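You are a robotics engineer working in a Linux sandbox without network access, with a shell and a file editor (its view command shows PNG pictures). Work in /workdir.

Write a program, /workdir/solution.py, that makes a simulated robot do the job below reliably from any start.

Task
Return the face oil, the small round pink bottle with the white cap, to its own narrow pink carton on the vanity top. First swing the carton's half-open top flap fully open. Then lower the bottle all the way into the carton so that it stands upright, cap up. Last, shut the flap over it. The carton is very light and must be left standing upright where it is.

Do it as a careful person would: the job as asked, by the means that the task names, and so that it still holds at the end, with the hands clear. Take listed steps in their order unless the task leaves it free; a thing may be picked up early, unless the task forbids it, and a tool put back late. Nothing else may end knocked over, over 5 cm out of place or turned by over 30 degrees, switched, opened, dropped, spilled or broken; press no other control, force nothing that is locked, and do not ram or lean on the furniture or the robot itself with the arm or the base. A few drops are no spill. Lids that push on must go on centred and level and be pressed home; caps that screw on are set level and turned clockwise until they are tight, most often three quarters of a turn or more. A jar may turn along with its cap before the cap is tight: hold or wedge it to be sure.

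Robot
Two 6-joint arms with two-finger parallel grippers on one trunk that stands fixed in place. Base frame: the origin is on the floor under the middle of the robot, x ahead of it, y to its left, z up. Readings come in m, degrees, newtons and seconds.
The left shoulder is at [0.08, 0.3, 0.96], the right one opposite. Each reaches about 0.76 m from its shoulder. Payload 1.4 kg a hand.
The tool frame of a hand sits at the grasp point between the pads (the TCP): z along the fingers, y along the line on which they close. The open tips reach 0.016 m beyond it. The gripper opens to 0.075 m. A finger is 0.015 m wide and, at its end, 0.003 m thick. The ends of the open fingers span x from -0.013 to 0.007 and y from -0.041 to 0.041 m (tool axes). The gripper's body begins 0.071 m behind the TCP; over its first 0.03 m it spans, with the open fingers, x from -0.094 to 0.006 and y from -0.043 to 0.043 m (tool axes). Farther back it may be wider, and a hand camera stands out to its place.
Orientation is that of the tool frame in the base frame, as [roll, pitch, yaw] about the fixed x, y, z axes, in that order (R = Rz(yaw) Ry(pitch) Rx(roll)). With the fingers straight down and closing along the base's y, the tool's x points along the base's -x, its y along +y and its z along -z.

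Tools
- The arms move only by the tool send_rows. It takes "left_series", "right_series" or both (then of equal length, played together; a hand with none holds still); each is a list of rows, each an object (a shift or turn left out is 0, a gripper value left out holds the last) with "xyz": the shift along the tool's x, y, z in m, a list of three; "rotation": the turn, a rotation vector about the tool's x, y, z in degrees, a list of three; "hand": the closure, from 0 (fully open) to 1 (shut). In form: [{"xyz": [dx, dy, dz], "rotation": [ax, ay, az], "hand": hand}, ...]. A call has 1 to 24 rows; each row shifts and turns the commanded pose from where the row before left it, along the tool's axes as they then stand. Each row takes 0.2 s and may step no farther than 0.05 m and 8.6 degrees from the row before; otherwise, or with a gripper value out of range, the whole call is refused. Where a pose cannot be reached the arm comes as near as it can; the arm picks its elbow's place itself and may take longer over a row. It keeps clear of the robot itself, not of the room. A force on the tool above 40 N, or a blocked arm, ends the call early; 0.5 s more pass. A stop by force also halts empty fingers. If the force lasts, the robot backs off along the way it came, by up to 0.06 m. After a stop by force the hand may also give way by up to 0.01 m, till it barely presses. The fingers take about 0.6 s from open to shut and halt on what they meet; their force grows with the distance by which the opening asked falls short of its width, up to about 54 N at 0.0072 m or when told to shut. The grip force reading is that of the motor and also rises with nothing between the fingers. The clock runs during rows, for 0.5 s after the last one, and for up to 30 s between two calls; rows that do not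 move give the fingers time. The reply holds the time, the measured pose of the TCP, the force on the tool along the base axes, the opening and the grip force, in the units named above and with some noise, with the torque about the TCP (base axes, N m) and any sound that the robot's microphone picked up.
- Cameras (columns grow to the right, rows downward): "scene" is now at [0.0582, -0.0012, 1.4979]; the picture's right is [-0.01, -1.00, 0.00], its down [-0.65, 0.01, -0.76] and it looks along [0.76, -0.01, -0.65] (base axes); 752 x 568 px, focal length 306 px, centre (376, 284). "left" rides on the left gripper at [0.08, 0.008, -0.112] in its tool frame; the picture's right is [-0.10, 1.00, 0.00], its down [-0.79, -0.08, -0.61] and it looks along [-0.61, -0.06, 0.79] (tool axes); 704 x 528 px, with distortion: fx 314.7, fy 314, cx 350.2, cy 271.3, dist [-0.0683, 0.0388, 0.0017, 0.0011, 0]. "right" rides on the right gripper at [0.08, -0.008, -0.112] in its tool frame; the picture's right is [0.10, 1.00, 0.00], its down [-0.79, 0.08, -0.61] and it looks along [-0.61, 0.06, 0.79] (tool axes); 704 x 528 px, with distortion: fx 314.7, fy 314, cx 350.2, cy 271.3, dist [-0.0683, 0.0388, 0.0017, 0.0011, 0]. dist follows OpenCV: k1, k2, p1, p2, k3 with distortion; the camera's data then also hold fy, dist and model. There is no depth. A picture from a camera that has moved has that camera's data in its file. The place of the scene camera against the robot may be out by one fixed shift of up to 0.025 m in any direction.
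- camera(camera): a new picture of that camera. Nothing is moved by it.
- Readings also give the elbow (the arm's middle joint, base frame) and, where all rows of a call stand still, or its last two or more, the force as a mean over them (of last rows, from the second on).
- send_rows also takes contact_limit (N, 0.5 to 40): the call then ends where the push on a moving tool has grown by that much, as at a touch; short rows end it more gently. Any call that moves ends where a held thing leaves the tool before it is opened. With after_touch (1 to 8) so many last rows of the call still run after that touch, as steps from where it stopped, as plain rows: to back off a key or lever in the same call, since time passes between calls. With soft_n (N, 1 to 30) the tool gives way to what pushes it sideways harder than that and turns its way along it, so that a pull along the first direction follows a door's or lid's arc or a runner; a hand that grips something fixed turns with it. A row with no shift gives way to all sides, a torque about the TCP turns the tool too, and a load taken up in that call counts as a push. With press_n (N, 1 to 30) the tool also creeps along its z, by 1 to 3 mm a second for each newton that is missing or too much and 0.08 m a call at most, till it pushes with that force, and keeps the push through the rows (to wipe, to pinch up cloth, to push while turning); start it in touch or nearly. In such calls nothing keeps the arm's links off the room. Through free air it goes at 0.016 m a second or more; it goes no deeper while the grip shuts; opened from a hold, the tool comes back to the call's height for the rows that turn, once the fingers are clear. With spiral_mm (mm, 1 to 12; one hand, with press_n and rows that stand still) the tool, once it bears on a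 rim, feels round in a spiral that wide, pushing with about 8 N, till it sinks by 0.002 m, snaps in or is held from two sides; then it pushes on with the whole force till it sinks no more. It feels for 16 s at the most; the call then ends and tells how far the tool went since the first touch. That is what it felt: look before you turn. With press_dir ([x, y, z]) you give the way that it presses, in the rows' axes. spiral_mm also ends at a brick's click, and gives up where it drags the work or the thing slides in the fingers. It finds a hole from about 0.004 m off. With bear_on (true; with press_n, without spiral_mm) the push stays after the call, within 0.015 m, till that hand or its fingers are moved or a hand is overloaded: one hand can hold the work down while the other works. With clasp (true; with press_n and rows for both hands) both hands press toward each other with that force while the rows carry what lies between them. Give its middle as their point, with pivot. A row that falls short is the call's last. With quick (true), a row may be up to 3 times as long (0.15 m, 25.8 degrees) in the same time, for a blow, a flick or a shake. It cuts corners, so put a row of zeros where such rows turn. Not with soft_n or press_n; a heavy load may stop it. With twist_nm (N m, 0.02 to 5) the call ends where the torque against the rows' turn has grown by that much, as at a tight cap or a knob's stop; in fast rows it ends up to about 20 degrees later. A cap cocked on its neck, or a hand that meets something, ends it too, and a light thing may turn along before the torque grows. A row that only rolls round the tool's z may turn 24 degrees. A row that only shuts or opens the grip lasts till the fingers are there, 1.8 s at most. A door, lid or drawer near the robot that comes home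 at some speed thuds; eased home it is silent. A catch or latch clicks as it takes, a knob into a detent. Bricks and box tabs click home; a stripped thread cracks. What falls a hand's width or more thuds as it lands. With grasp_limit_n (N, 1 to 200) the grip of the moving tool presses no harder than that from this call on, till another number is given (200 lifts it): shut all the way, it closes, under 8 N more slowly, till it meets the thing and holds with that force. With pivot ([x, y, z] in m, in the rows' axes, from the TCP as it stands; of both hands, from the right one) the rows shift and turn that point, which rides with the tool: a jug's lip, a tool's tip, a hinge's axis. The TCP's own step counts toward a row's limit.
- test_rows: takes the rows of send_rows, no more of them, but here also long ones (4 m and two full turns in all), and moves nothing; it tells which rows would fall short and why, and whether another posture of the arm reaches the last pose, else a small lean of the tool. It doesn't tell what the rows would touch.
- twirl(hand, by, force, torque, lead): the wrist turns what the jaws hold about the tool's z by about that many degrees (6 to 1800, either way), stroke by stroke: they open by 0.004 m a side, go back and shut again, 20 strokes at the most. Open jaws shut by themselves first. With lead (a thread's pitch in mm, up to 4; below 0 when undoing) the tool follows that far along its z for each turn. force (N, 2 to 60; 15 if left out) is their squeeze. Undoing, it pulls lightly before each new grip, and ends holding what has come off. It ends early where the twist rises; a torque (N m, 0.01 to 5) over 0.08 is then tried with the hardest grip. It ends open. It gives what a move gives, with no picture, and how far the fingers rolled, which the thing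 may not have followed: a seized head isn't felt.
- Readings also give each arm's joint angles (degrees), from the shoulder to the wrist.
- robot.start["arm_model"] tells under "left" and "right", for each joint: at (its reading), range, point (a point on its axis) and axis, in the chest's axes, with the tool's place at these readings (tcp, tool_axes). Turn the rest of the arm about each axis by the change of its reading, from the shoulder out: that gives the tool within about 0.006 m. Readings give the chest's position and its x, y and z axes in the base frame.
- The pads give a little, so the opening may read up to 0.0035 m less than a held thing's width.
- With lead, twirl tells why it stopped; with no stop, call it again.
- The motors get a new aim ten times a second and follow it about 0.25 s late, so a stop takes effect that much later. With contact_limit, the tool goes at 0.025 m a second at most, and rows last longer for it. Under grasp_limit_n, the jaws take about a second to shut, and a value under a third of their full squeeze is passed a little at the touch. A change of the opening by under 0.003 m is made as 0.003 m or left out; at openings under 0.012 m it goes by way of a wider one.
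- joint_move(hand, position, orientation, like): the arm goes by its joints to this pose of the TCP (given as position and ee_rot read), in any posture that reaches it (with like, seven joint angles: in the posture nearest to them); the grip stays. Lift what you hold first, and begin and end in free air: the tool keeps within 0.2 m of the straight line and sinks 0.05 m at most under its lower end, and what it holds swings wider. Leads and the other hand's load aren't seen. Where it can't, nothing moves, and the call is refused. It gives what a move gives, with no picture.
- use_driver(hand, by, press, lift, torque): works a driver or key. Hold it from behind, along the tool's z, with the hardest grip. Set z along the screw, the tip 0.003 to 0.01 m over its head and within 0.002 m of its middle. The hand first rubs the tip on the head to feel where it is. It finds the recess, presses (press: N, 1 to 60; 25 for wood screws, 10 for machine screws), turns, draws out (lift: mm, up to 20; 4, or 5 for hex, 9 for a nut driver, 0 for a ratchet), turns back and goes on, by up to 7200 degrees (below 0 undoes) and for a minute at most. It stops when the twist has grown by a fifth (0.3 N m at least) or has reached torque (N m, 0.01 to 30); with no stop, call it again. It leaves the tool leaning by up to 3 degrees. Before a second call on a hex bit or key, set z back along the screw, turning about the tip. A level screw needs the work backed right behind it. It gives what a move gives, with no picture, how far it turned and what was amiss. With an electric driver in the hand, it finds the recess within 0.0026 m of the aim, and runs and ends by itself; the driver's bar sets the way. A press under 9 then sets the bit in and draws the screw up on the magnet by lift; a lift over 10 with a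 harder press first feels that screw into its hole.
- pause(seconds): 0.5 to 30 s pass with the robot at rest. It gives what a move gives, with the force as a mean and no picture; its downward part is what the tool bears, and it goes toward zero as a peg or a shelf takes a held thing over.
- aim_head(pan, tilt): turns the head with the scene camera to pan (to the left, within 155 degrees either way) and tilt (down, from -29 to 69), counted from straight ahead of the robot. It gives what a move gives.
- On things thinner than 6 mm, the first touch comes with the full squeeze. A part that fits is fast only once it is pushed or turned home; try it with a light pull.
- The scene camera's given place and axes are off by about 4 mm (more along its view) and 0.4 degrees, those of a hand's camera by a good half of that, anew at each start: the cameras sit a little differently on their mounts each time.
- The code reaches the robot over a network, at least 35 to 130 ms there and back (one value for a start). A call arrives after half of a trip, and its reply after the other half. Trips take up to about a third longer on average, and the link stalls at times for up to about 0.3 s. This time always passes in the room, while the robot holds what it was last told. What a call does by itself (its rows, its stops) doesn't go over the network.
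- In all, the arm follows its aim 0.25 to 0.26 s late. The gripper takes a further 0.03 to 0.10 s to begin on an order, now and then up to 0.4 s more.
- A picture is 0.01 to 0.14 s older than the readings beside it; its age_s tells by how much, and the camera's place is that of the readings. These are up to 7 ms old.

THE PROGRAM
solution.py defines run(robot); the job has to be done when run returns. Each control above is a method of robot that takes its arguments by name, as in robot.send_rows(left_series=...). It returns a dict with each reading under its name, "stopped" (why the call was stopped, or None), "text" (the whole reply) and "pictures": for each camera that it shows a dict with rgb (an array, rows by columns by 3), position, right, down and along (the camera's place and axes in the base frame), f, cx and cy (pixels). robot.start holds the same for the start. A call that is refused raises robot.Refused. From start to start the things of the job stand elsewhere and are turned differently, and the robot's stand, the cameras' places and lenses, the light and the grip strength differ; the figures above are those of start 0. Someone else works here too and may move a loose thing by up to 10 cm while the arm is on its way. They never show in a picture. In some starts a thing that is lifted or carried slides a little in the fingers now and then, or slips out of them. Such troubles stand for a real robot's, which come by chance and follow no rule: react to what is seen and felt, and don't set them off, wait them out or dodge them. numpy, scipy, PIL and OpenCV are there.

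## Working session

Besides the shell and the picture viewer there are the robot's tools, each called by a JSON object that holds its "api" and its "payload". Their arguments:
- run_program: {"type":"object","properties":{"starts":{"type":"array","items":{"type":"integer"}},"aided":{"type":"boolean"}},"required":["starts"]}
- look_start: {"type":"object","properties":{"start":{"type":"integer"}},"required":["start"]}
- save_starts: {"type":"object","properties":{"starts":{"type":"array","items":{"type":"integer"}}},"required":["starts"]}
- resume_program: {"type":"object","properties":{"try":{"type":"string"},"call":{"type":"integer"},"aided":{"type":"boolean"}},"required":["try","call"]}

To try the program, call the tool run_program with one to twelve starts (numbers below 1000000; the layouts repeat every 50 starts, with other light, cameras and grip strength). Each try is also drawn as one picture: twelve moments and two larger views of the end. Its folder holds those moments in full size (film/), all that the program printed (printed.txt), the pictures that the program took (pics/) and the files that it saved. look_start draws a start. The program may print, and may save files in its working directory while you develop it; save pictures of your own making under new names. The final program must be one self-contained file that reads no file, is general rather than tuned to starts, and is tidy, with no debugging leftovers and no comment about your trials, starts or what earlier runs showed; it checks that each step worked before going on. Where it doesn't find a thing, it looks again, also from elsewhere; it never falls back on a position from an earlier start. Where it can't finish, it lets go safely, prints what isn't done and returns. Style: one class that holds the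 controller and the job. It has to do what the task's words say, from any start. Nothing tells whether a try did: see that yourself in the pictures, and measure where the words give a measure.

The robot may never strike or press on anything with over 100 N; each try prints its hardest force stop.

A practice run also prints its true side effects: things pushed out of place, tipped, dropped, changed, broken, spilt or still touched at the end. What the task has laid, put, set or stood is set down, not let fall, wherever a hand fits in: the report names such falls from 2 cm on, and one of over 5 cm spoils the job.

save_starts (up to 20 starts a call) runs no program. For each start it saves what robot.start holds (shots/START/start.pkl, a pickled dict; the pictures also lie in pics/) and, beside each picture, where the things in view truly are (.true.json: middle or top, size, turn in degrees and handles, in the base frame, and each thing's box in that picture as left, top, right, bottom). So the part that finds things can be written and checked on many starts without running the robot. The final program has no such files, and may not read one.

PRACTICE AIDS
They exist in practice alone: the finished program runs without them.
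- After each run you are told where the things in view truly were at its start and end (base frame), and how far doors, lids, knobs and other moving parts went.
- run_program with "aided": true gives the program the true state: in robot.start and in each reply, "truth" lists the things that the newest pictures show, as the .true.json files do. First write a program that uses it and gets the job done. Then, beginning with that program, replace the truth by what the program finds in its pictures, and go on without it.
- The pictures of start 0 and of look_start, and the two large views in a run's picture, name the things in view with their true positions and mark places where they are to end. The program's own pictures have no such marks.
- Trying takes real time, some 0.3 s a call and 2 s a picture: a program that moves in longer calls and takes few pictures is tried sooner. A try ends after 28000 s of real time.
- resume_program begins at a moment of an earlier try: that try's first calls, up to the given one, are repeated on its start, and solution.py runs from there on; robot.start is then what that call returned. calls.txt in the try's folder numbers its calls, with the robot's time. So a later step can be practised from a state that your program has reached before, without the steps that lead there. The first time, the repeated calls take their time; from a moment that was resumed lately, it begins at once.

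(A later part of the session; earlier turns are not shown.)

{"api": "run_program", "payload": {"starts": [235,239,241,242], "aided": true}}

```text
start 235: the program ran to its end; ended at 414 s after 204 calls; force stops 0; side effects: none; picture: runs/037_start235/film.png
truly, at the start (base frame, m): face oil box flap middle [0.544, -0.015, 1.009], turned to 45.0 degrees (shut 0.0, open 160.0); face oil bottle middle [0.486, 0.039, 0.922], turned 157.0 degrees; oil box top [0.544, -0.011, 0.882], turned 180.0 degrees; mirror cord middle [0.391, -0.467, 0.887]; makeup mirror middle [0.488, -0.408, 1.03], turned -146.0 degrees; right vanity drawer middle [0.522, -0.383, 0.752], slid to 0.0 (shut 0.0, open 0.36); tissue box middle [0.416, -0.58, 0.936], turned -90.0 degrees; mirror plug middle [0.542, -0.501, 0.888], turned -108.0 degrees; paper towel roll middle [0.585, -0.25, 1.021], turned 110.0 degrees; rose mist bottle middle [0.614, -0.392, 0.933], turned -125.0 degrees; face oil cap middle [0.486, 0.039, 0.971], turned 157.0 degrees; rose mist cap middle [0.614, -0.392, 0.992], turned -125.0 degrees; cat toy pack middle [0.506, -0.588, 0.964], turned -98.0 degrees; catnip tube middle [0.55, -0.553, 0.938], turned -120.0 degrees; eye wash box middle [0.656, -0.358, 0.936], turned -95.0 degrees; makeup mirror head middle [0.488, -0.408, 1.173], turned to 37.0 degrees (shut -20.0, open 200.0)
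truly, at the end (base frame, m): face oil box flap middle [0.544, -0.008, 0.991], turned to -0.0 degrees (shut 0.0, open 160.0); oil box top [0.544, -0.011, 0.882], turned -180.0 degrees; mirror light knob middle [0.459, -0.365, 0.918], turned to 0.0 degrees (shut 0.0, open 90.0); makeup mirror head middle [0.488, -0.408, 1.173], turned to 37.0 degrees (shut -20.0, open 200.0); makeup mirror middle [0.488, -0.408, 1.03], turned -146.0 degrees; mirror cord middle [0.391, -0.467, 0.887]; paper towel roll middle [0.585, -0.25, 1.021], turned 110.0 degrees; rose mist cap middle [0.614, -0.392, 0.992], turned -125.0 degrees; tissue box middle [0.416, -0.58, 0.936], turned -90.0 degrees; pink lotion spray button middle [0.638, -0.164, 1.006], slid to -0.0 (shut 0.0, open 0.005); pink lotion cap middle [0.638, -0.164, 0.998], turned -96.0 degrees; rose mist bottle middle [0.614, -0.392, 0.933], turned -125.0 degrees; eye wash box flap middle [0.653, -0.358, 0.991], turned to -0.0 degrees (shut 0.0, open 160.0); mirror plug middle [0.542, -0.501, 0.888], turned -108.0 degrees; face oil box middle [0.544, -0.011, 0.936], turned -180.0 degrees; catnip cap middle [0.55, -0.553, 0.994], turned -120.0 degrees
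truly, parts that move: face oil box flap turns from 0 (shut) to 160 (open) degrees: 45 at the start, -0 to 160 on the way, -0 at the end; right vanity drawer slides from 0 (shut) to 360 (open) mm: 0 at the start, 0 to 0 on the way, 0 at the end; makeup mirror head turns from -20 (shut) to 200 (open) degrees: 37 at the start, 37 to 37 on the way, 37 at the end; eye wash box flap turns from 0 (shut) to 160 (open) degrees: -0 at the start, -0 to -0 on the way, -0 at the end; pink lotion spray button slides from 0 (shut) to 5 (open) mm: -0 at the start, -0 to -0 on the way, -0 at the end; black body mist spray button slides from 0 (shut) to 5 (open) mm: -0 at the start, -0 to -0 on the way, -0 at the end; hair mist spray button slides from 0 (shut) to 5 (open) mm: -0 at the start, -0 to -0 on the way, -0 at the end; mirror light knob turns from 0 (shut) to 90 (open) degrees: 0 at the start, 0 to 0 on the way, 0 at the end
SHIFT open_flap carton [ 0.025 -0.003  0.   ]
SHIFT pick_bottle bottle [-0.022  0.011  0.   ]
SHIFT lower_bottle carton [-0.038  0.013  0.   ]
While lowering the bottle into the carton: the carton isn't where it was.
SHIFT shut_flap carton [-0.038 -0.013  0.   ]
While shutting the flap: the carton isn't where it was.
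Done.

start 239: the program ran to its end; ended at 311 s after 166 calls; force stops 0; side effects: none; picture: runs/037_start239/film.png
truly, at the start (base frame, m): face oil box flap middle [0.533, 0.074, 1.009], turned to 45.0 degrees (shut 0.0, open 160.0); face oil bottle middle [0.466, 0.177, 0.922], turned -177.0 degrees; oil box top [0.53, 0.077, 0.882], turned -136.0 degrees; mirror cord middle [0.441, -0.417, 0.887]; mirror light knob middle [0.509, -0.315, 0.918], turned to 0.0 degrees (shut 0.0, open 90.0); face oil cap middle [0.466, 0.177, 0.971], turned -177.0 degrees; makeup mirror middle [0.538, -0.358, 1.03], turned -146.0 degrees; tissue box middle [0.466, -0.53, 0.936], turned -90.0 degrees; right vanity drawer middle [0.572, -0.333, 0.752], slid to 0.0 (shut 0.0, open 0.36); face oil box middle [0.53, 0.077, 0.936], turned -136.0 degrees; mirror plug middle [0.592, -0.451, 0.888], turned -108.0 degrees; cat toy pack middle [0.556, -0.538, 0.964], turned -98.0 degrees; catnip tube middle [0.6, -0.503, 0.938], turned -120.0 degrees; rose mist bottle middle [0.664, -0.342, 0.933], turned -125.0 degrees; paper towel roll middle [0.635, -0.2, 1.021], turned 110.0 degrees; makeup mirror head middle [0.538, -0.358, 1.173], turned to 37.0 degrees (shut -20.0, open 200.0)
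truly, at the end (base frame, m): face oil box flap middle [0.529, 0.076, 0.991], turned to -0.0 degrees (shut 0.0, open 160.0); oil box top [0.531, 0.074, 0.882], turned -135.0 degrees; mirror light knob middle [0.509, -0.315, 0.918], turned to 0.0 degrees (shut 0.0, open 90.0); makeup mirror head middle [0.538, -0.358, 1.173], turned to 37.0 degrees (shut -20.0, open 200.0); mirror cord middle [0.441, -0.417, 0.887]; makeup mirror middle [0.538, -0.358, 1.03], turned -146.0 degrees; tissue box middle [0.466, -0.53, 0.936], turned -90.0 degrees; paper towel roll middle [0.635, -0.2, 1.021], turned 110.0 degrees; face oil box middle [0.531, 0.074, 0.936], turned -135.0 degrees; rose mist cap middle [0.664, -0.342, 0.992], turned -125.0 degrees; catnip cap middle [0.6, -0.503, 0.994], turned -120.0 degrees; mirror plug middle [0.592, -0.451, 0.888], turned -108.0 degrees; rose mist bottle middle [0.664, -0.342, 0.933], turned -125.0 degrees; cat toy pack middle [0.556, -0.538, 0.964], turned -98.0 degrees; catnip tube middle [0.6, -0.503, 0.938], turned -120.0 degrees; eye wash box flap middle [0.703, -0.308, 0.991], turned to -0.0 degrees (shut 0.0, open 160.0)
truly, parts that move: face oil box flap turns from 0 (shut) to 160 (open) degrees: 45 at the start, -0 to 160 on the way, -0 at the end; mirror light knob turns from 0 (shut) to 90 (open) degrees: 0 at the start, 0 to 0 on the way, 0 at the end; right vanity drawer slides from 0 (shut) to 360 (open) mm: 0 at the start, 0 to 0 on the way, 0 at the end; makeup mirror head turns from -20 (shut) to 200 (open) degrees: 37 at the start, 37 to 37 on the way, 37 at the end; pink lotion spray button slides from 0 (shut) to 5 (open) mm: -0 at the start, -0 to -0 on the way, -0 at the end; black body mist spray button slides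 from 0 (shut) to 5 (open) mm: -0 at the start, -0 to -0 on the way, -0 at the end; hair mist spray button slides from 0 (shut) to 5 (open) mm: -0 at the start, -0 to -0 on the way, -0 at the end; eye wash box flap turns from 0 (shut) to 160 (open) degrees: -0 at the start, -0 to -0 on the way, -0 at the end
SHIFT open_flap carton [0.014 0.021 0.   ]
SHIFT pick_bottle bottle [ 0.023 -0.033  0.   ]
SHIFT lower_bottle carton [0.004 0.04  0.   ]
SHIFT shut_flap carton [-0.015 -0.02   0.   ]
Done.

start 241: the program ran to its end; ended at 816 s after 387 calls; force stops 0; side effects: face oil/cap is still touched; picture: runs/037_start241/film.png
truly, at the start (base frame, m): face oil box flap middle [0.514, 0.022, 1.009], turned to 45.0 degrees (shut 0.0, open 160.0); face oil bottle middle [0.598, 0.174, 0.922], turned -130.0 degrees; oil box top [0.511, 0.024, 0.882], turned -122.0 degrees; mirror cord middle [0.441, -0.417, 0.887]; mirror light knob middle [0.509, -0.315, 0.918], turned to 0.0 degrees (shut 0.0, open 90.0); makeup mirror middle [0.538, -0.358, 1.03], turned -146.0 degrees; tissue box middle [0.466, -0.53, 0.936], turned -90.0 degrees; right vanity drawer middle [0.572, -0.333, 0.752], slid to 0.0 (shut 0.0, open 0.36); mirror plug middle [0.592, -0.451, 0.888], turned -108.0 degrees; face oil cap middle [0.598, 0.174, 0.971], turned -130.0 degrees; face oil box middle [0.511, 0.024, 0.936], turned -122.0 degrees; cat toy pack middle [0.556, -0.538, 0.964], turned -98.0 degrees; catnip tube middle [0.6, -0.503, 0.938], turned -120.0 degrees; rose mist bottle middle [0.664, -0.342, 0.933], turned -125.0 degrees; paper towel roll middle [0.635, -0.2, 1.021], turned 110.0 degrees; makeup mirror head middle [0.538, -0.358, 1.173], turned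 to 37.0 degrees (shut -20.0, open 200.0)
truly, at the end (base frame, m): face oil box flap middle [0.573, -0.014, 0.991], turned to 160.0 degrees (shut 0.0, open 160.0); face oil bottle middle [0.383, 0.13, 0.928], turned -158.0 degrees; oil box top [0.512, 0.024, 0.887], turned -122.0 degrees; face oil cap middle [0.41, 0.1, 0.956], turned -158.0 degrees; face oil box middle [0.523, 0.017, 0.939], turned -122.0 degrees; paper towel roll middle [0.635, -0.2, 1.021], turned 110.0 degrees; pink lotion spray button middle [0.688, -0.114, 1.006], slid to -0.0 (shut 0.0, open 0.005); pink lotion cap middle [0.688, -0.114, 0.998], turned -96.0 degrees; pink lotion bottle middle [0.688, -0.114, 0.937], turned -96.0 degrees; black body mist spray button middle [0.743, -0.06, 1.068], slid to -0.0 (shut 0.0, open 0.005); black body mist cap middle [0.743, -0.06, 1.062], turned -102.0 degrees; black body mist bottle middle [0.743, -0.06, 0.968], turned -102.0 degrees; brow gel cap middle [0.772, -0.115, 0.975], turned -90.0 degrees; mirror light knob middle [0.509, -0.315, 0.918], turned to 0.0 degrees (shut 0.0, open 90.0); brow gel bottle middle [0.772, -0.115, 0.927], turned -90.0 degrees; makeup mirror head middle [0.538, -0.358, 1.173], turned to 37.0 degrees (shut -20.0, open 200.0)
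truly, parts that move: face oil box flap turns from 0 (shut) to 160 (open) degrees: 45 at the start, 44.9 to 160 on the way, 160 at the end; mirror light knob turns from 0 (shut) to 90 (open) degrees: 0 at the start, 0 to 0 on the way, 0 at the end; right vanity drawer slides from 0 (shut) to 360 (open) mm: 0 at the start, 0 to 0 on the way, 0 at the end; makeup mirror head turns from -20 (shut) to 200 (open) degrees: 37 at the start, 37 to 37 on the way, 37 at the end; pink lotion spray button slides from 0 (shut) to 5 (open) mm: -0 at the start, -0 to -0 on the way, -0 at the end; night light switch slides from 0 (shut) to 10 (open) mm: 0 at the start, 0 to 0 on the way, 0 at the end; black body mist spray button slides from 0 (shut) to 5 (open) mm: -0 at the start, -0 to -0 on the way, -0 at the end; cold tap lever turns from 0 (shut) to 75 (open) degrees: 0 at the start, 0 to 0 on the way, 0 at the end
SHIFT open_flap carton [-0.06  0.    0.  ]
While opening the flap: the carton isn't where it was.
SHIFT pick_bottle bottle [-0.037 -0.048  0.   ]
While lowering the bottle into the carton: the bottle isn't where it was.
SHIFT lower_bottle carton [-0.061 -0.066  0.   ]
While lowering the bottle into the carton: the carton isn't where it was.
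While lowering the bottle into the carton: the bottle won't line up over the carton.
While lowering the bottle into the carton: the bottle won't line up over the carton.
While lowering the bottle into the carton: the carton isn't where it was.
While lowering the bottle into the carton: the carton isn't where it was.
While lowering the bottle into the carton: the carton isn't where it was.
While lowering the bottle into the carton: the carton isn't where it was.
While setting the bottle down: the bottle isn't seen in the fingers.
While setting the bottle down: the bottle isn't seen in the fingers.
Not done: lowering the bottle into the carton, shutting the flap.

start 242: the program ran to its end; ended at 436 s after 229 calls; force stops 0; side effects: none; picture: runs/037_start242/film.png
truly, at the start (base frame, m): face oil box flap middle [0.503, -0.037, 1.009], turned to 45.0 degrees (shut 0.0, open 160.0); face oil bottle middle [0.446, 0.135, 0.922], turned 169.0 degrees; oil box top [0.5, -0.039, 0.882], turned -55.0 degrees; mirror cord middle [0.441, -0.417, 0.887]; mirror light knob middle [0.509, -0.315, 0.918], turned to 0.0 degrees (shut 0.0, open 90.0); face oil cap middle [0.446, 0.135, 0.971], turned 169.0 degrees; makeup mirror middle [0.538, -0.358, 1.03], turned -146.0 degrees; tissue box middle [0.466, -0.53, 0.936], turned -90.0 degrees; right vanity drawer middle [0.572, -0.333, 0.752], slid to 0.0 (shut 0.0, open 0.36); mirror plug middle [0.592, -0.451, 0.888], turned -108.0 degrees; face oil box middle [0.5, -0.039, 0.936], turned -55.0 degrees; cat toy pack middle [0.556, -0.538, 0.964], turned -98.0 degrees; catnip tube middle [0.6, -0.503, 0.938], turned -120.0 degrees; rose mist bottle middle [0.664, -0.342, 0.933], turned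 -125.0 degrees; paper towel roll middle [0.635, -0.2, 1.021], turned 110.0 degrees; makeup mirror head middle [0.538, -0.358, 1.173], turned to 37.0 degrees (shut -20.0, open 200.0)
truly, at the end (base frame, m): face oil box flap middle [0.497, -0.041, 0.991], turned to -0.0 degrees (shut 0.0, open 160.0); oil box top [0.5, -0.039, 0.882], turned -55.0 degrees; mirror light knob middle [0.509, -0.315, 0.918], turned to 0.0 degrees (shut 0.0, open 90.0); makeup mirror head middle [0.538, -0.358, 1.173], turned to 37.0 degrees (shut -20.0, open 200.0); mirror cord middle [0.441, -0.417, 0.887]; makeup mirror middle [0.538, -0.358, 1.03], turned -146.0 degrees; face oil box middle [0.5, -0.039, 0.936], turned -55.0 degrees; tissue box middle [0.466, -0.53, 0.936], turned -90.0 degrees; paper towel roll middle [0.635, -0.2, 1.021], turned 110.0 degrees; night light middle [0.379, -0.582, 1.218], turned 180.0 degrees; rose mist cap middle [0.664, -0.342, 0.992], turned -125.0 degrees; catnip cap middle [0.6, -0.503, 0.994], turned -120.0 degrees; mirror plug middle [0.592, -0.451, 0.888], turned -108.0 degrees; rose mist bottle middle [0.664, -0.342, 0.933], turned -125.0 degrees; cat toy pack middle [0.556, -0.538, 0.964], turned -98.0 degrees; catnip tube middle [0.6, -0.503, 0.938], turned -120.0 degrees
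truly, parts that move: face oil box flap turns from 0 (shut) to 160 (open) degrees: 45 at the start, -0 to 160 on the way, -0 at the end; mirror light knob turns from 0 (shut) to 90 (open) degrees: 0 at the start, 0 to 0 on the way, 0 at the end; right vanity drawer slides from 0 (shut) to 360 (open) mm: 0 at the start, 0 to 0 on the way, 0 at the end; makeup mirror head turns from -20 (shut) to 200 (open) degrees: 37 at the start, 37 to 37 on the way, 37 at the end; pink lotion spray button slides from 0 (shut) to 5 (open) mm: -0 at the start, -0 to -0 on the way, -0 at the end; night light switch slides from 0 (shut) to 10 (open) mm: 0 at the start, 0 to 0 on the way, 0 at the end; black body mist spray button slides from 0 (shut) to 5 (open) mm: -0 at the start, -0 to -0 on the way, -0 at the end; hair mist spray button slides from 0 (shut) to 5 (open) mm: -0 at the start, -0 to -0 on the way, -0 at the end
SHIFT open_flap carton [ 0.057 -0.018  0.   ]
While opening the flap: the carton isn't where it was.
SHIFT pick_bottle bottle [-0.008 -0.039  0.   ]
While lowering the bottle into the carton: the bottle isn't where it was.
SHIFT lower_bottle carton [-0.012 -0.002  0.   ]
SHIFT shut_flap carton [ 0.034 -0.02   0.   ]
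While shutting the flap: the carton isn't where it was.
Done.
```

```bash
cd /workdir/dev; python3 v.py 037_start241 118 235 'route,squeeze' | cut -c1-170
```

```text
c118 #48 L b b.81/98 su 1.0 fl 161/160 box-6-2 -0° @511,24,-32 t0 bot-4-2+0 z0 t0/0
c119 go L [0.5784 .1722 1.0019] miss [ .3 -1.1 2.5] F [-1.9, -0.4, 1.9]
c120 #49 L b b.80/114 su 1.3 fl 161/160 box-6-2 -0° @511,24,-32 t0 bot-4-2+0 z0 t0/0
c121 go L [0.5826 .1722 .9906] miss [ . -1.1 2. ] F [-0.5, -0.7, 1.5]
c122 #50 L b b.72/127 su .7 fl 161/160 box-6-2 -0° @511,24,-32 t0 bot-4-2+0 z0 t0/0
c123 go L [0.5846 .172 .9849] miss [-0.1 -0.6 -0.6] F [1.9, -1.5, 2.0]
c124 #51 L b b.79/130 su 1.3 fl 161/160 box-6-2 -0° @511,24,-32 t0 bot-4-2+0 z0 t0/0
c127 go L [0.5851 .1723 1.0127] miss [ -2. .4 -10.1] F [-0.3, .0, -3.0]
c128 grip#52 .81/114 n1 e25 fl 161/160 box-6-2 -0° @511,24,-32 t0 bot-5-2+1 z19 t2/2
SHIFT lower_bottle carton [-0.061 -0.066 . ]
c128 >> lower_bottle
c132 #53 R carton False b.77/56 c.12/170 f.00/37 su 1.5* fl 161/160 box-67-69 -1° @511,24,-31 t0 bot-6-2+2 z123 t1/1
While lowering the bottle into the carton: the carton isn't where it was.
c132 >> recover
c134 go L [0.446 .0085 1.1447] miss [ .9 .7 -0.8] F [-8.9, 1.0, -7.8]
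c138 search#54 c fl 161/160 box-6-2 +1° @511,24,-31 t0 bot-5-0+1 z102 t34/33
c138 find#54 scene c fl 161/160 box-6-2 +1° @511,24,-31 t0 bot-5-0+1 z102 t34/33
c140 find#55 R c fl 161/160 box-6-2 +0° @511,24,-31 t0 bot-5-0+1 z102 t34/33
c143 read_flap#57 True {'carton': 76, 'flap': 16} fl 158/160 box-5-2 +0° @511,24,-31 t0 bot-4-1+2 z101 t33/33
c143 >> pack_bottle
c143 >> open_flap
c143 >> lower_bottle
c147 #58 R c b.90/31 c.86/102 f.79/26 su 1.9 fl 158/160 box-5-1 -0° @511,24,-31 t0 bot-5-1+1 z186 t3/3
c148 #59 R c b.92/30 c.86/102 f.81/26 su .5 fl 159/160 box-5-1 -0° @511,24,-31 t0 bot-5-0+1 z186 t3/3
c150 grip#61 .90/29 .73/112 n2 e34 fl 159/160 box-5-1 -0° @511,24,-31 t0 bot-5-1+1 z186 t3/3
c152 go L [0.4987 .0212 1.1085] miss [-21.1 73.5 56. ] F [-1.8, 2.9, -3.1]
c153 #62 R c b.80/31 c.86/101 f.85/25 su 1.1 fl 159/160 box-5-1 -0° @511,24,-31 t0 bot-5-2+1 z181 t3/3
c155 grip#64 .82/30 .74/113 n2 e32 fl 159/160 box-5-1 -0° @511,24,-31 t0 bot-5-2+1 z181 t3/3
c157 go L [0.4989 .0211 1.1015] miss [-22.6 72.6 59.1] F [0.6, 1.0, .4]
c158 #65 R c b.90/30 c.87/101 f.84/25 su 1.2 fl 159/160 box-5-1 -0° @511,24,-31 t0 bot-5-1+0 z178 t3/3
c160 grip#67 .88/30 .73/113 n2 e34 fl 159/160 box-5-1 -0° @511,24,-31 t0 bot-5-1-0 z178 t3/3
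c163 go L [0.499 .0209 1.1005] miss [-22.4 70.3 57.6] F [-2.1, 2.6, -2.3]
c164 #68 R c b.88/30 c.86/101 f.86/25 su 1.2 fl 159/160 box-5-1 -0° @511,24,-31 t0 bot-6-1+1 z175 t3/3
c166 grip#70 .86/30 .72/114 n2 e33 fl 159/160 box-5-1 -0° @511,24,-31 t0 bot-6-1+1 z175 t4/3
c169 go L [0.4991 .0208 1.1005] miss [-23.3 68.1 59.7] F [-0.5, 1.8, .6]
c170 #71 R c b.82/30 c.86/101 f.87/25 su 1.0 fl 159/160 box-5-1 -0° @511,24,-31 t0 bot-5-2-0 z178 t3/3
c172 grip#73 .78/30 .72/114 n2 e30 fl 159/160 box-5-1 -0° @511,24,-31 t0 bot-5-1-0 z178 t3/3
c175 go L [0.4992 .0208 1.1005] miss [-23.8 65.1 57.9] F [1.0, 1.2, .3]
c176 #74 R c b.73/31 c.85/101 f.89/25 su 2.0 fl 159/160 box-5-1 -0° @511,24,-31 t0 bot-6-2+0 z176 t3/3
c178 grip#76 .72/30 .72/114 n2 e28 fl 159/160 box-5-1 -0° @511,24,-31 t0 bot-6-2+0 z176 t3/3
c181 go L [0.4993 .0208 1.1005] miss [-23.5 65.7 56.8] F [-4.3, 6.2, -7.6]
c182 #77 R c b.76/30 c.87/101 f.86/25 su .9 fl 159/160 box-5-1 -0° @511,24,-31 t0 bot-6-2+1 z174 t3/3
c184 grip#79 .76/30 .71/114 n2 e29 fl 159/160 box-5-1 -0° @511,24,-31 t0 bot-6-2+0 z174 t3/3
c187 go L [0.4994 .0208 1.1005] miss [-25.1 64.2 60.5] F [-1.7, .9, .6]
c188 #80 R c b.82/30 c.86/101 f.86/25 su 1.9 fl 159/160 box-5-1 -0° @511,24,-31 t0 bot-5-2-0 z179 t3/3
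c190 grip#82 .86/29 .75/114 n2 e34 fl 159/160 box-5-1 -0° @511,24,-31 t0 bot-5-2-0 z179 t3/3
c193 go L [0.4994 .0208 1.1005] miss [-25.7 63.4 55.8] F [-1.5, 3.8, -2.8]
c194 #83 R c b.91/30 c.86/101 f.85/25 su 1.3 fl 159/160 box-5-1 -0° @511,24,-31 t0 bot-5-2+0 z174 t3/3
c196 grip#85 .89/31 .73/114 n2 e35 fl 159/160 box-5-1 -0° @511,24,-31 t0 bot-5-2-0 z174 t3/3
c199 go L [0.4994 .0208 1.1005] miss [-27.2 61.8 57.3] F [-3.2, 3.7, -3.6]
c200 #86 R c b.90/30 c.85/101 f.86/25 su 1.8 fl 159/160 box-5-1 -0° @511,24,-31 t0 bot-6-1+0 z175 t3/3
c202 grip#88 .88/30 .74/114 n2 e34 fl 159/160 box-5-1 -0° @511,24,-31 t0 bot-6-1-0 z175 t3/3
c205 go L [0.4994 .0208 1.1006] miss [-28.1 60.2 58.5] F [0.1, -0.7, .8]
While lowering the bottle into the carton: the bottle won't line up over the carton.
c205 >> recover
c210 find#89 scene c fl 159/160 box-5-1 -0° @511,24,-31 t0 bot-4-1+0 z168 t33/33
c212 find#90 R c fl 159/160 box-5-1 -0° @511,24,-31 t0 bot-4-2+2 z167 t33/33
c215 read_flap#92 True {'carton': 81, 'flap': 21} fl 159/160 box-5-1 -0° @511,24,-31 t0 bot-5-2+2 z167 t33/33
c215 >> pack_bottle
c215 >> open_flap
c215 >> lower_bottle
c218 #93 R c c.78/171 f.85/37 su 1.3 fl 159/160 box-5-1 -0° @511,24,-31 t0 bot-5-2+2 z167 t33/32
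c219 #94 R c c.72/172 f.64/37 su 1.3 fl 159/160 box-5-1 -0° @511,24,-31 t0 bot-5-2+2 z167 t33/32
c221 grip#96 .00/0 .85/113 n2 e27 fl 159/160 box-5-1 -0° @511,24,-31 t0 bot-4-0+1 z167 t33/32
c226 go L [0.5054 .0305 1.1088] miss [ -4.3 39.9 -34.4] F [-7.2, 1.6, -3.4]
c227 #97 R c b.86/52 c.72/170 f.80/37 su 1.2 fl 159/160 box-4-1 -0° @511,24,-31 t0 bot-5-2+1 z91 t6/5
c229 grip#99 .86/52 .74/112 n2 e42 fl 159/160 box-4-1 -0° @511,24,-31 t0 bot-5-2+1 z91 t5/5
c230 go L [0.5055 .0307 1.1018] miss [ -4.1 39.9 -34.4] F [-6.5, 1.6, -3.8]
c231 #100 R c b.81/50 c.70/170 f.81/37 su .7 fl 159/160 box-4-1 -0° @511,24,-31 t0 bot-4-1+0 z85 t6/5
c233 grip#102 .83/50 .70/112 n2 e39 fl 159/160 box-4-1 -0° @511,24,-31 t0 bot-4-1+0 z85 t5/5
c235 go L [0.5056 .0308 1.1008] miss [ -6.2 37.3 -34.4] F [-5.8, 1.2, -4.2]
```

```bash
cd /workdir; ls; ls dev; ls runs | tail -12; sed -n 100,175p runs/037_start241/say.txt | cut -c1-260
```

```text
__pycache__
dev
dev_bak2
dev_bak3
dev_bak4
dev_bak5
dev_bak6
m.png
mont.py
pics
runs
shots
solution.py
start0
tab.py
a.out
audit.py
ba.pkl
ba.py
base.py
build.sh
crop.py
d_log.py
e1.py
e10.py
e11.py
e12.py
e13.py
e14.py
e15.py
e16.py
e17.py
e2.py
e3.py
e4.py
e5.py
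e6.py
e7.py
e8.py
e9.py
ed.py
ends.py
fing.py
fit1.pkl
fit1.py
fo.py
ik.py
kin.py
lib.py
mk.py
mock.out
mock.py
mock0.out
mock1.out
off.py
ov.py
ov2.py
p1_geo.py
p2_vis.py
p3_solid.py
p4_core.py
p5_plan.py
p6_job.py
rect.py
route28.pkl
route30.pkl
route43.pkl
t1.py
t10.out
t10.py
t11.py
t12.py
t13.py
t14.py
t15.py
t16.py
t17.py
t18.py
t19.py
t2.py
t20.py
t21.py
t22.py
t23.py
t24.py
t25.py
t26.py
t27.py
t28.py
t29.py
t3.py
t30.out
t30.py
t31.py
t32.py
t33.py
t34.out
t34.py
t35.py
t36.py
t37.py
t37a.out
t37b.out
t38.py
t39.py
t4.py
t5.py
t6.py
t7.out
t7.py
t8.py
t9.py
t_fing.py
t_scene.py
v.py
vis.py
viz.py
x.py
x1.py
x2.py
x3.py
x4.py
z.py
035_start238
035_start244
036_start227
036_start231
036_start234
036_start237
036_start245
036_start248
037_start235
037_start239
037_start241
037_start242
211.7 c95   squeeze right 0.0697 0.0697 0.0
211.7 c95   route right 1 [ 0.28 -0.27  1.08] (10 30 0) doubt 0.0019
218.1 c98   find#37 scene carton True | flap 161.1 box [0.5058 0.0214] -32.2 bot [0.5568 0.1238 0.9224] 0.0 | T flap 160.0 box [0.511, 0.024] -32.0 tilt 0 bot [0.598, 0.174, 0.922] 0
218.1 c99   search#38 bottle True | flap 161.1 box [0.5058 0.0214] -32.2 bot [0.5935 0.1716 0.9225] 0.0 | T flap 160.0 box [0.511, 0.024] -32.0 tilt 0 bot [0.598, 0.174, 0.922] 0
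218.1 c99   find#38 scene bottle True | flap 161.1 box [0.5058 0.0214] -32.2 bot [0.5935 0.1716 0.9225] 0.0 | T flap 160.0 box [0.511, 0.024] -32.0 tilt 0 bot [0.598, 0.174, 0.922] 0
218.1 c99   route left 1 [0.359 0.104 1.062] (-32 50 0) doubt 0.0039
223.0 c101   find#39 left carton True | flap 161.0 box [0.5059 0.0215] -32.2 bot [0.5935 0.1713 0.9225] 0.0 | T flap 160.0 box [0.511, 0.024] -32.0 tilt 0 bot [0.598, 0.174, 0.922] 0
223.0 c101   route right 1 [ 0.364 -0.071  1.062] (36 50 0) doubt 0.0039
227.2 c103   find#40 right carton True | flap 161.0 box [0.506  0.0215] -32.2 bot [0.5935 0.1714 0.9225] 0.0 | T flap 160.0 box [0.511, 0.024] -32.0 tilt 0 bot [0.598, 0.174, 0.922] 0
227.2 c103   route left 1 [0.444 0.071 1.062] (-44 40 0) doubt 0.0009
230.6 c104   route right 1 [ 0.412 -0.036  1.026] (36 62 0) doubt 0.0009
233.5 c108   read_flap#43 True {'carton': 155, 'flap': 54} | flap 160.9 box [0.506  0.0217] -32.3 bot [0.5939 0.1717 0.9225] 0.0 | T flap 160.0 box [0.511, 0.024] -32.0 tilt 0 bot [0.598, 0.174, 0.922] 0
233.5 c110   cap#45 False
233.5 c110   >> find_bottle
233.5 c110    route left 1 [0.504 0.206 1.058] (-26 40 0) doubt 0.0006
249.4 c112    find#46 left bottle True | flap 160.9 box [0.5051 0.0218] -32.3 bot [0.5939 0.1717 0.9225] 0.0 | T flap 160.0 box [0.511, 0.024] -32.0 tilt 0 bot [0.598, 0.174, 0.922] 0
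249.4 c112  >> pack_bottle
249.4 c112   >> open_flap
249.4 c112   PLAN pick c2.9 left (-2 64 0) in bottle (-2 64 0) open 0.05
249.4 c112   >> pick_bottle
249.4 c112    PLAN pick c2.9 left (-2 64 0) in bottle (-2 64 0) open 0.05
249.4 c112    route right 1 [ 0.28 -0.27  1.08] (10 30 0) doubt 0.0005
256.4 c114    squeeze left 0.05 0.0494 0.1
256.4 c114    route left 1 [0.504 0.206 1.058] (-26 40 0) doubt 0.0008
258.2 c116    look#47 left bottle True bot 0.92/60 car 0.81/158 fla 0.86/43 su 1.0 | flap 160.9 box [0.505 0.022] -32.3 bot [0.5938 0.1718 0.9225] 0.0 | T flap 160.0 box [0.511, 0.024] -32.0 tilt 0 bot [0.598, 0.174, 0.922] 0
258.2 c116    route left 1 [0.571 0.172 1.023] (-2 64 0) doubt 0.0007
262.0 c118    look#48 left bottle True bot 0.81/98 su 1.0 | flap 161.0 box [0.505  0.0219] -32.2 bot [0.5936 0.1718 0.9225] 0.0 | T flap 160.0 box [0.511, 0.024] -32.0 tilt 0 bot [0.598, 0.174, 0.922] 0
264.8 c119    go left [0.5784 0.1722 1.0019] miss [ 0.3 -1.1  2.5] F [-1.9, -0.4, 1.9]
264.8 c120    look#49 left bottle True bot 0.80/114 su 1.3 | flap 161.0 box [0.505 0.022] -32.2 bot [0.5937 0.1719 0.9225] 0.0 | T flap 160.0 box [0.511, 0.024] -32.0 tilt 0 bot [0.598, 0.174, 0.922] 0
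267.4 c121    go left [0.5826 0.1722 0.9906] miss [ 0.  -1.1  2. ] F [-0.5, -0.7, 1.5]
267.4 c122    look#50 left bottle True bot 0.72/127 su 0.7 | flap 161.0 box [0.505  0.0219] -32.2 bot [0.5937 0.1718 0.9225] 0.0 | T flap 160.0 box [0.511, 0.024] -32.0 tilt 0 bot [0.598, 0.174, 0.922] 0
269.7 c123    go left [0.5846 0.172  0.9849] miss [-0.1 -0.6 -0.6] F [1.9, -1.5, 2.0]
269.7 c124    look#51 left bottle True bot 0.79/130 su 1.3 | flap 161.0 box [0.505  0.0218] -32.3 bot [0.5937 0.1717 0.9225] 0.0 | T flap 160.0 box [0.511, 0.024] -32.0 tilt 0 bot [0.598, 0.174, 0.922] 0
271.0 c125    squeeze left 0.0338 0.0335 0.1
273.0 c126    squeeze left 0 0.0234 7.7
275.8 c127    go left [0.5851 0.1723 1.0127] miss [ -2.    0.4 -10.1] F [-0.3, 0.0, -3.0]
275.8 c128    grip#52 0.81/114 n1 e25 | flap 161.0 box [0.5051 0.0218] -32.3 bot [0.5897 0.1727 0.9424] 1.9 | T flap 160.0 box [0.511, 0.024] -32.0 tilt 0 bot [0.595, 0.175, 0.941] 2
SHIFT lower_bottle carton [-0.061 -0.066  0.   ]
275.8 c128   >> lower_bottle
275.8 c128    route left 2 [ 0.445 -0.006  1.112] (-90 64 -0) doubt 0.0017
284.2 c130    route right 1 [ 0.353 -0.072  1.072] (22 50 0) doubt 0.0017
288.1 c132    look#53 right carton False bot 0.77/56 car 0.12/170 fla 0.00/37 su 1.5* | flap 161.0 box [ 0.4442 -0.0446] -32.3 bot [ 0.4447 -0.0128  1.0466] 0.9 | T flap 160.0 box [0.511, 0.024] -31.0 tilt 0 bot [0.451, -0.011, 1.045] 1
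While lowering the bottle into the carton: the carton isn't where it was.
288.1 c132  >> recover
289.9 c133   squeeze right 0.075 0.0746 0.0
293.2 c134   go left [0.446  0.0085 1.1447] miss [ 0.9  0.7 -0.8] F [-8.9, 1.0, -7.8]
293.2 c134   route left 1 [0.28 0.27 1.08] (-10 30 0) doubt 0.0016
298.3 c135   route right 1 [ 0.28 -0.27  1.08] (10 30 0) doubt 0.0017
303.2 c138   search#54 carton True | flap 161.0 box [0.505  0.0222] -30.1 bot [0.2501 0.2738 1.0248] 33.9 | T flap 160.0 box [0.511, 0.024] -31.0 tilt 0 bot [0.255, 0.274, 1.024] 33
303.2 c138   find#54 scene carton True | flap 161.0 box [0.505  0.0222] -30.1 bot [0.2501 0.2738 1.0248] 33.9 | T flap 160.0 box [0.511, 0.024] -31.0 tilt 0 bot [0.255, 0.274, 1.024] 33
303.2 c138   route right 1 [ 0.368 -0.03   1.09 ] (24 40 0) doubt 0.0040
309.0 c140   find#55 right carton True | flap 160.9 box [0.5052 0.0223] -30.8 bot [0.25   0.2739 1.0246] 33.9 | T flap 160.0 box [0.511, 0.024] -31.0 tilt 0 bot [0.255, 0.274, 1.024] 33
309.0 c140   route right 1 [ 0.43  -0.003  1.063] (24 40 0) doubt 0.0010
312.0 c143   read_flap#57 True {'carton': 76, 'flap': 16} | flap 158.0 box [0.5056 0.0224] -31.0 bot [0.2514 0.2727 1.0251] 33.4 | T flap 160.0 box [0.511, 0.024] -31.0 tilt 0 bot [0.255, 0.274, 1.023] 33
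312.0 c143  >> pack_bottle
312.0 c143   >> open_flap
312.0 c143   >> lower_bottle
312.0 c143    route left 2 [0.469 0.012 1.112] (16 64 -0) doubt 0.0025
326.8 c145    route right 1 [ 0.399 -0.145  1.067] (60 62 0) doubt 0.0006
330.6 c147    look#58 right carton True bot 0.90/31 car 0.86/102 fla 0.79/26 su 1.9 | flap 158.4 box [0.5062 0.0229] -31.2 bot [0.4532 0.0914 1.1092] 3.3 | T flap 160.0 box [0.511, 0.024] -31.0 tilt 0 bot [0.458, 0.092, 1.108] 3
330.6 c148    look#59 right carton True bot 0.92/30 car 0.86/102 fla 0.81/26 su 0.5 | flap 158.6 box [0.5063 0.023 ] -31.1 bot [0.4533 0.0918 1.109 ] 3.2 | T flap 160.0 box [0.511, 0.024] -31.0 tilt 0 bot [0.458, 0.092, 1.108] 3
330.6 c150    grip#61 0.90/29 0.73/112 n2 e34 | flap 158.8 box [0.5063 0.0229] -31.1 bot [0.4531 0.091  1.1088] 3.4 | T flap 160.0 box [0.511, 0.024] -31.0 tilt 0 bot [0.458, 0.092, 1.108] 3
339.1 c152    go left [0.4987 0.0212 1.1085] miss [-21.1  73.5  56. ] F [-1.8, 2.9, -3.1]
339.1 c153    look#62 right carton True bot 0.80/31 car 0.86/101 fla 0.85/25 su 1.1 | flap 158.8 box [0.5064 0.0228] -31.1 bot [0.4824 0.0955 1.1038] 3.2 | T flap 160.0 box [0.511, 0.024] -31.0 tilt 0 bot [0.487, 0.097, 1.103] 3
339.1 c155    grip#64 0.82/30 0.74/113 n2 e32 | flap 158.9 box [0.5064 0.0228] -31.1 bot [0.4822 0.0952 1.1039] 3.3 | T flap 160.0 box [0.511, 0.024] -31.0 tilt 0 bot [0.487, 0.097, 1.103] 3
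348.0 c157    go left [0.4989 0.0211 1.1015] miss [-22.6  72.6  59.1] F [0.6, 1.0, 0.4]
348.0 c158    look#65 right carton True bot 0.90/30 car 0.87/101 fla 0.84/25 su 1.2 | flap 159.0 box [0.5064 0.0227] -31.1 bot [0.4817 0.094  1.1002] 3.2 | T flap 160.0 box [0.511, 0.024] -31.0 tilt 0 bot [0.487, 0.095, 1.1] 3
348.0 c160    grip#67 0.88/30 0.73/113 n2 e34 | flap 159.0 box [0.5064 0.0228] -31.1 bot [0.4816 0.094  1.0999] 3.2 | T flap 160.0 box [0.511, 0.024] -31.0 tilt 0 bot [0.487, 0.095, 1.1] 3
361.6 c163    go left [0.499  0.0209 1.1005] miss [-22.4  70.3  57.6] F [-2.1, 2.6, -2.3]
361.6 c164    look#68 right carton True bot 0.88/30 car 0.86/101 fla 0.86/25 su 1.2 | flap 159.1 box [0.5064 0.0228] -31.1 bot [0.4814 0.0918 1.0976] 3.4 | T flap 160.0 box [0.511, 0.024] -31.0 tilt 0 bot [0.487, 0.093, 1.097] 3
361.6 c166    grip#70 0.86/30 0.72/114 n2 e33 | flap 159.1 box [0.5064 0.0228] -31.1 bot [0.4813 0.0916 1.0976] 3.6 | T flap 160.0 box [0.511, 0.024] -31.0 tilt 0 bot [0.487, 0.093, 1.097] 3
375.0 c169    go left [0.4991 0.0208 1.1005] miss [-23.3  68.1  59.7] F [-0.5, 1.8, 0.6]
375.0 c170    look#71 right carton True bot 0.82/30 car 0.86/101 fla 0.87/25 su 1.0 | flap 159.1 box [0.5064 0.0228] -31.1 bot [0.4811 0.0894 1.0997] 3.1 | T flap 160.0 box [0.511, 0.024] -31.0 tilt 0 bot [0.486, 0.091, 1.1] 3
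375.0 c172    grip#73 0.78/30 0.72/114 n2 e30 | flap 159.2 box [0.5064 0.0228] -31.1 bot [0.4811 0.0897 1.0998] 3.2 | T flap 160.0 box [0.511, 0.024] -31.0 tilt 0 bot [0.486, 0.091, 1.1] 3
388.4 c175    go left [0.4992 0.0208 1.1005] miss [-23.8  65.1  57.9] F [1.0, 1.2, 0.3]
388.4 c176    look#74 right carton True bot 0.73/31 car 0.85/101 fla 0.89/25 su 2.0 | flap 159.2 box [0.5065 0.0228] -31.1 bot [0.4803 0.0865 1.0981] 3.1 | T flap 160.0 box [0.511, 0.024] -31.0 tilt 0 bot [0.486, 0.088, 1.098] 3
```

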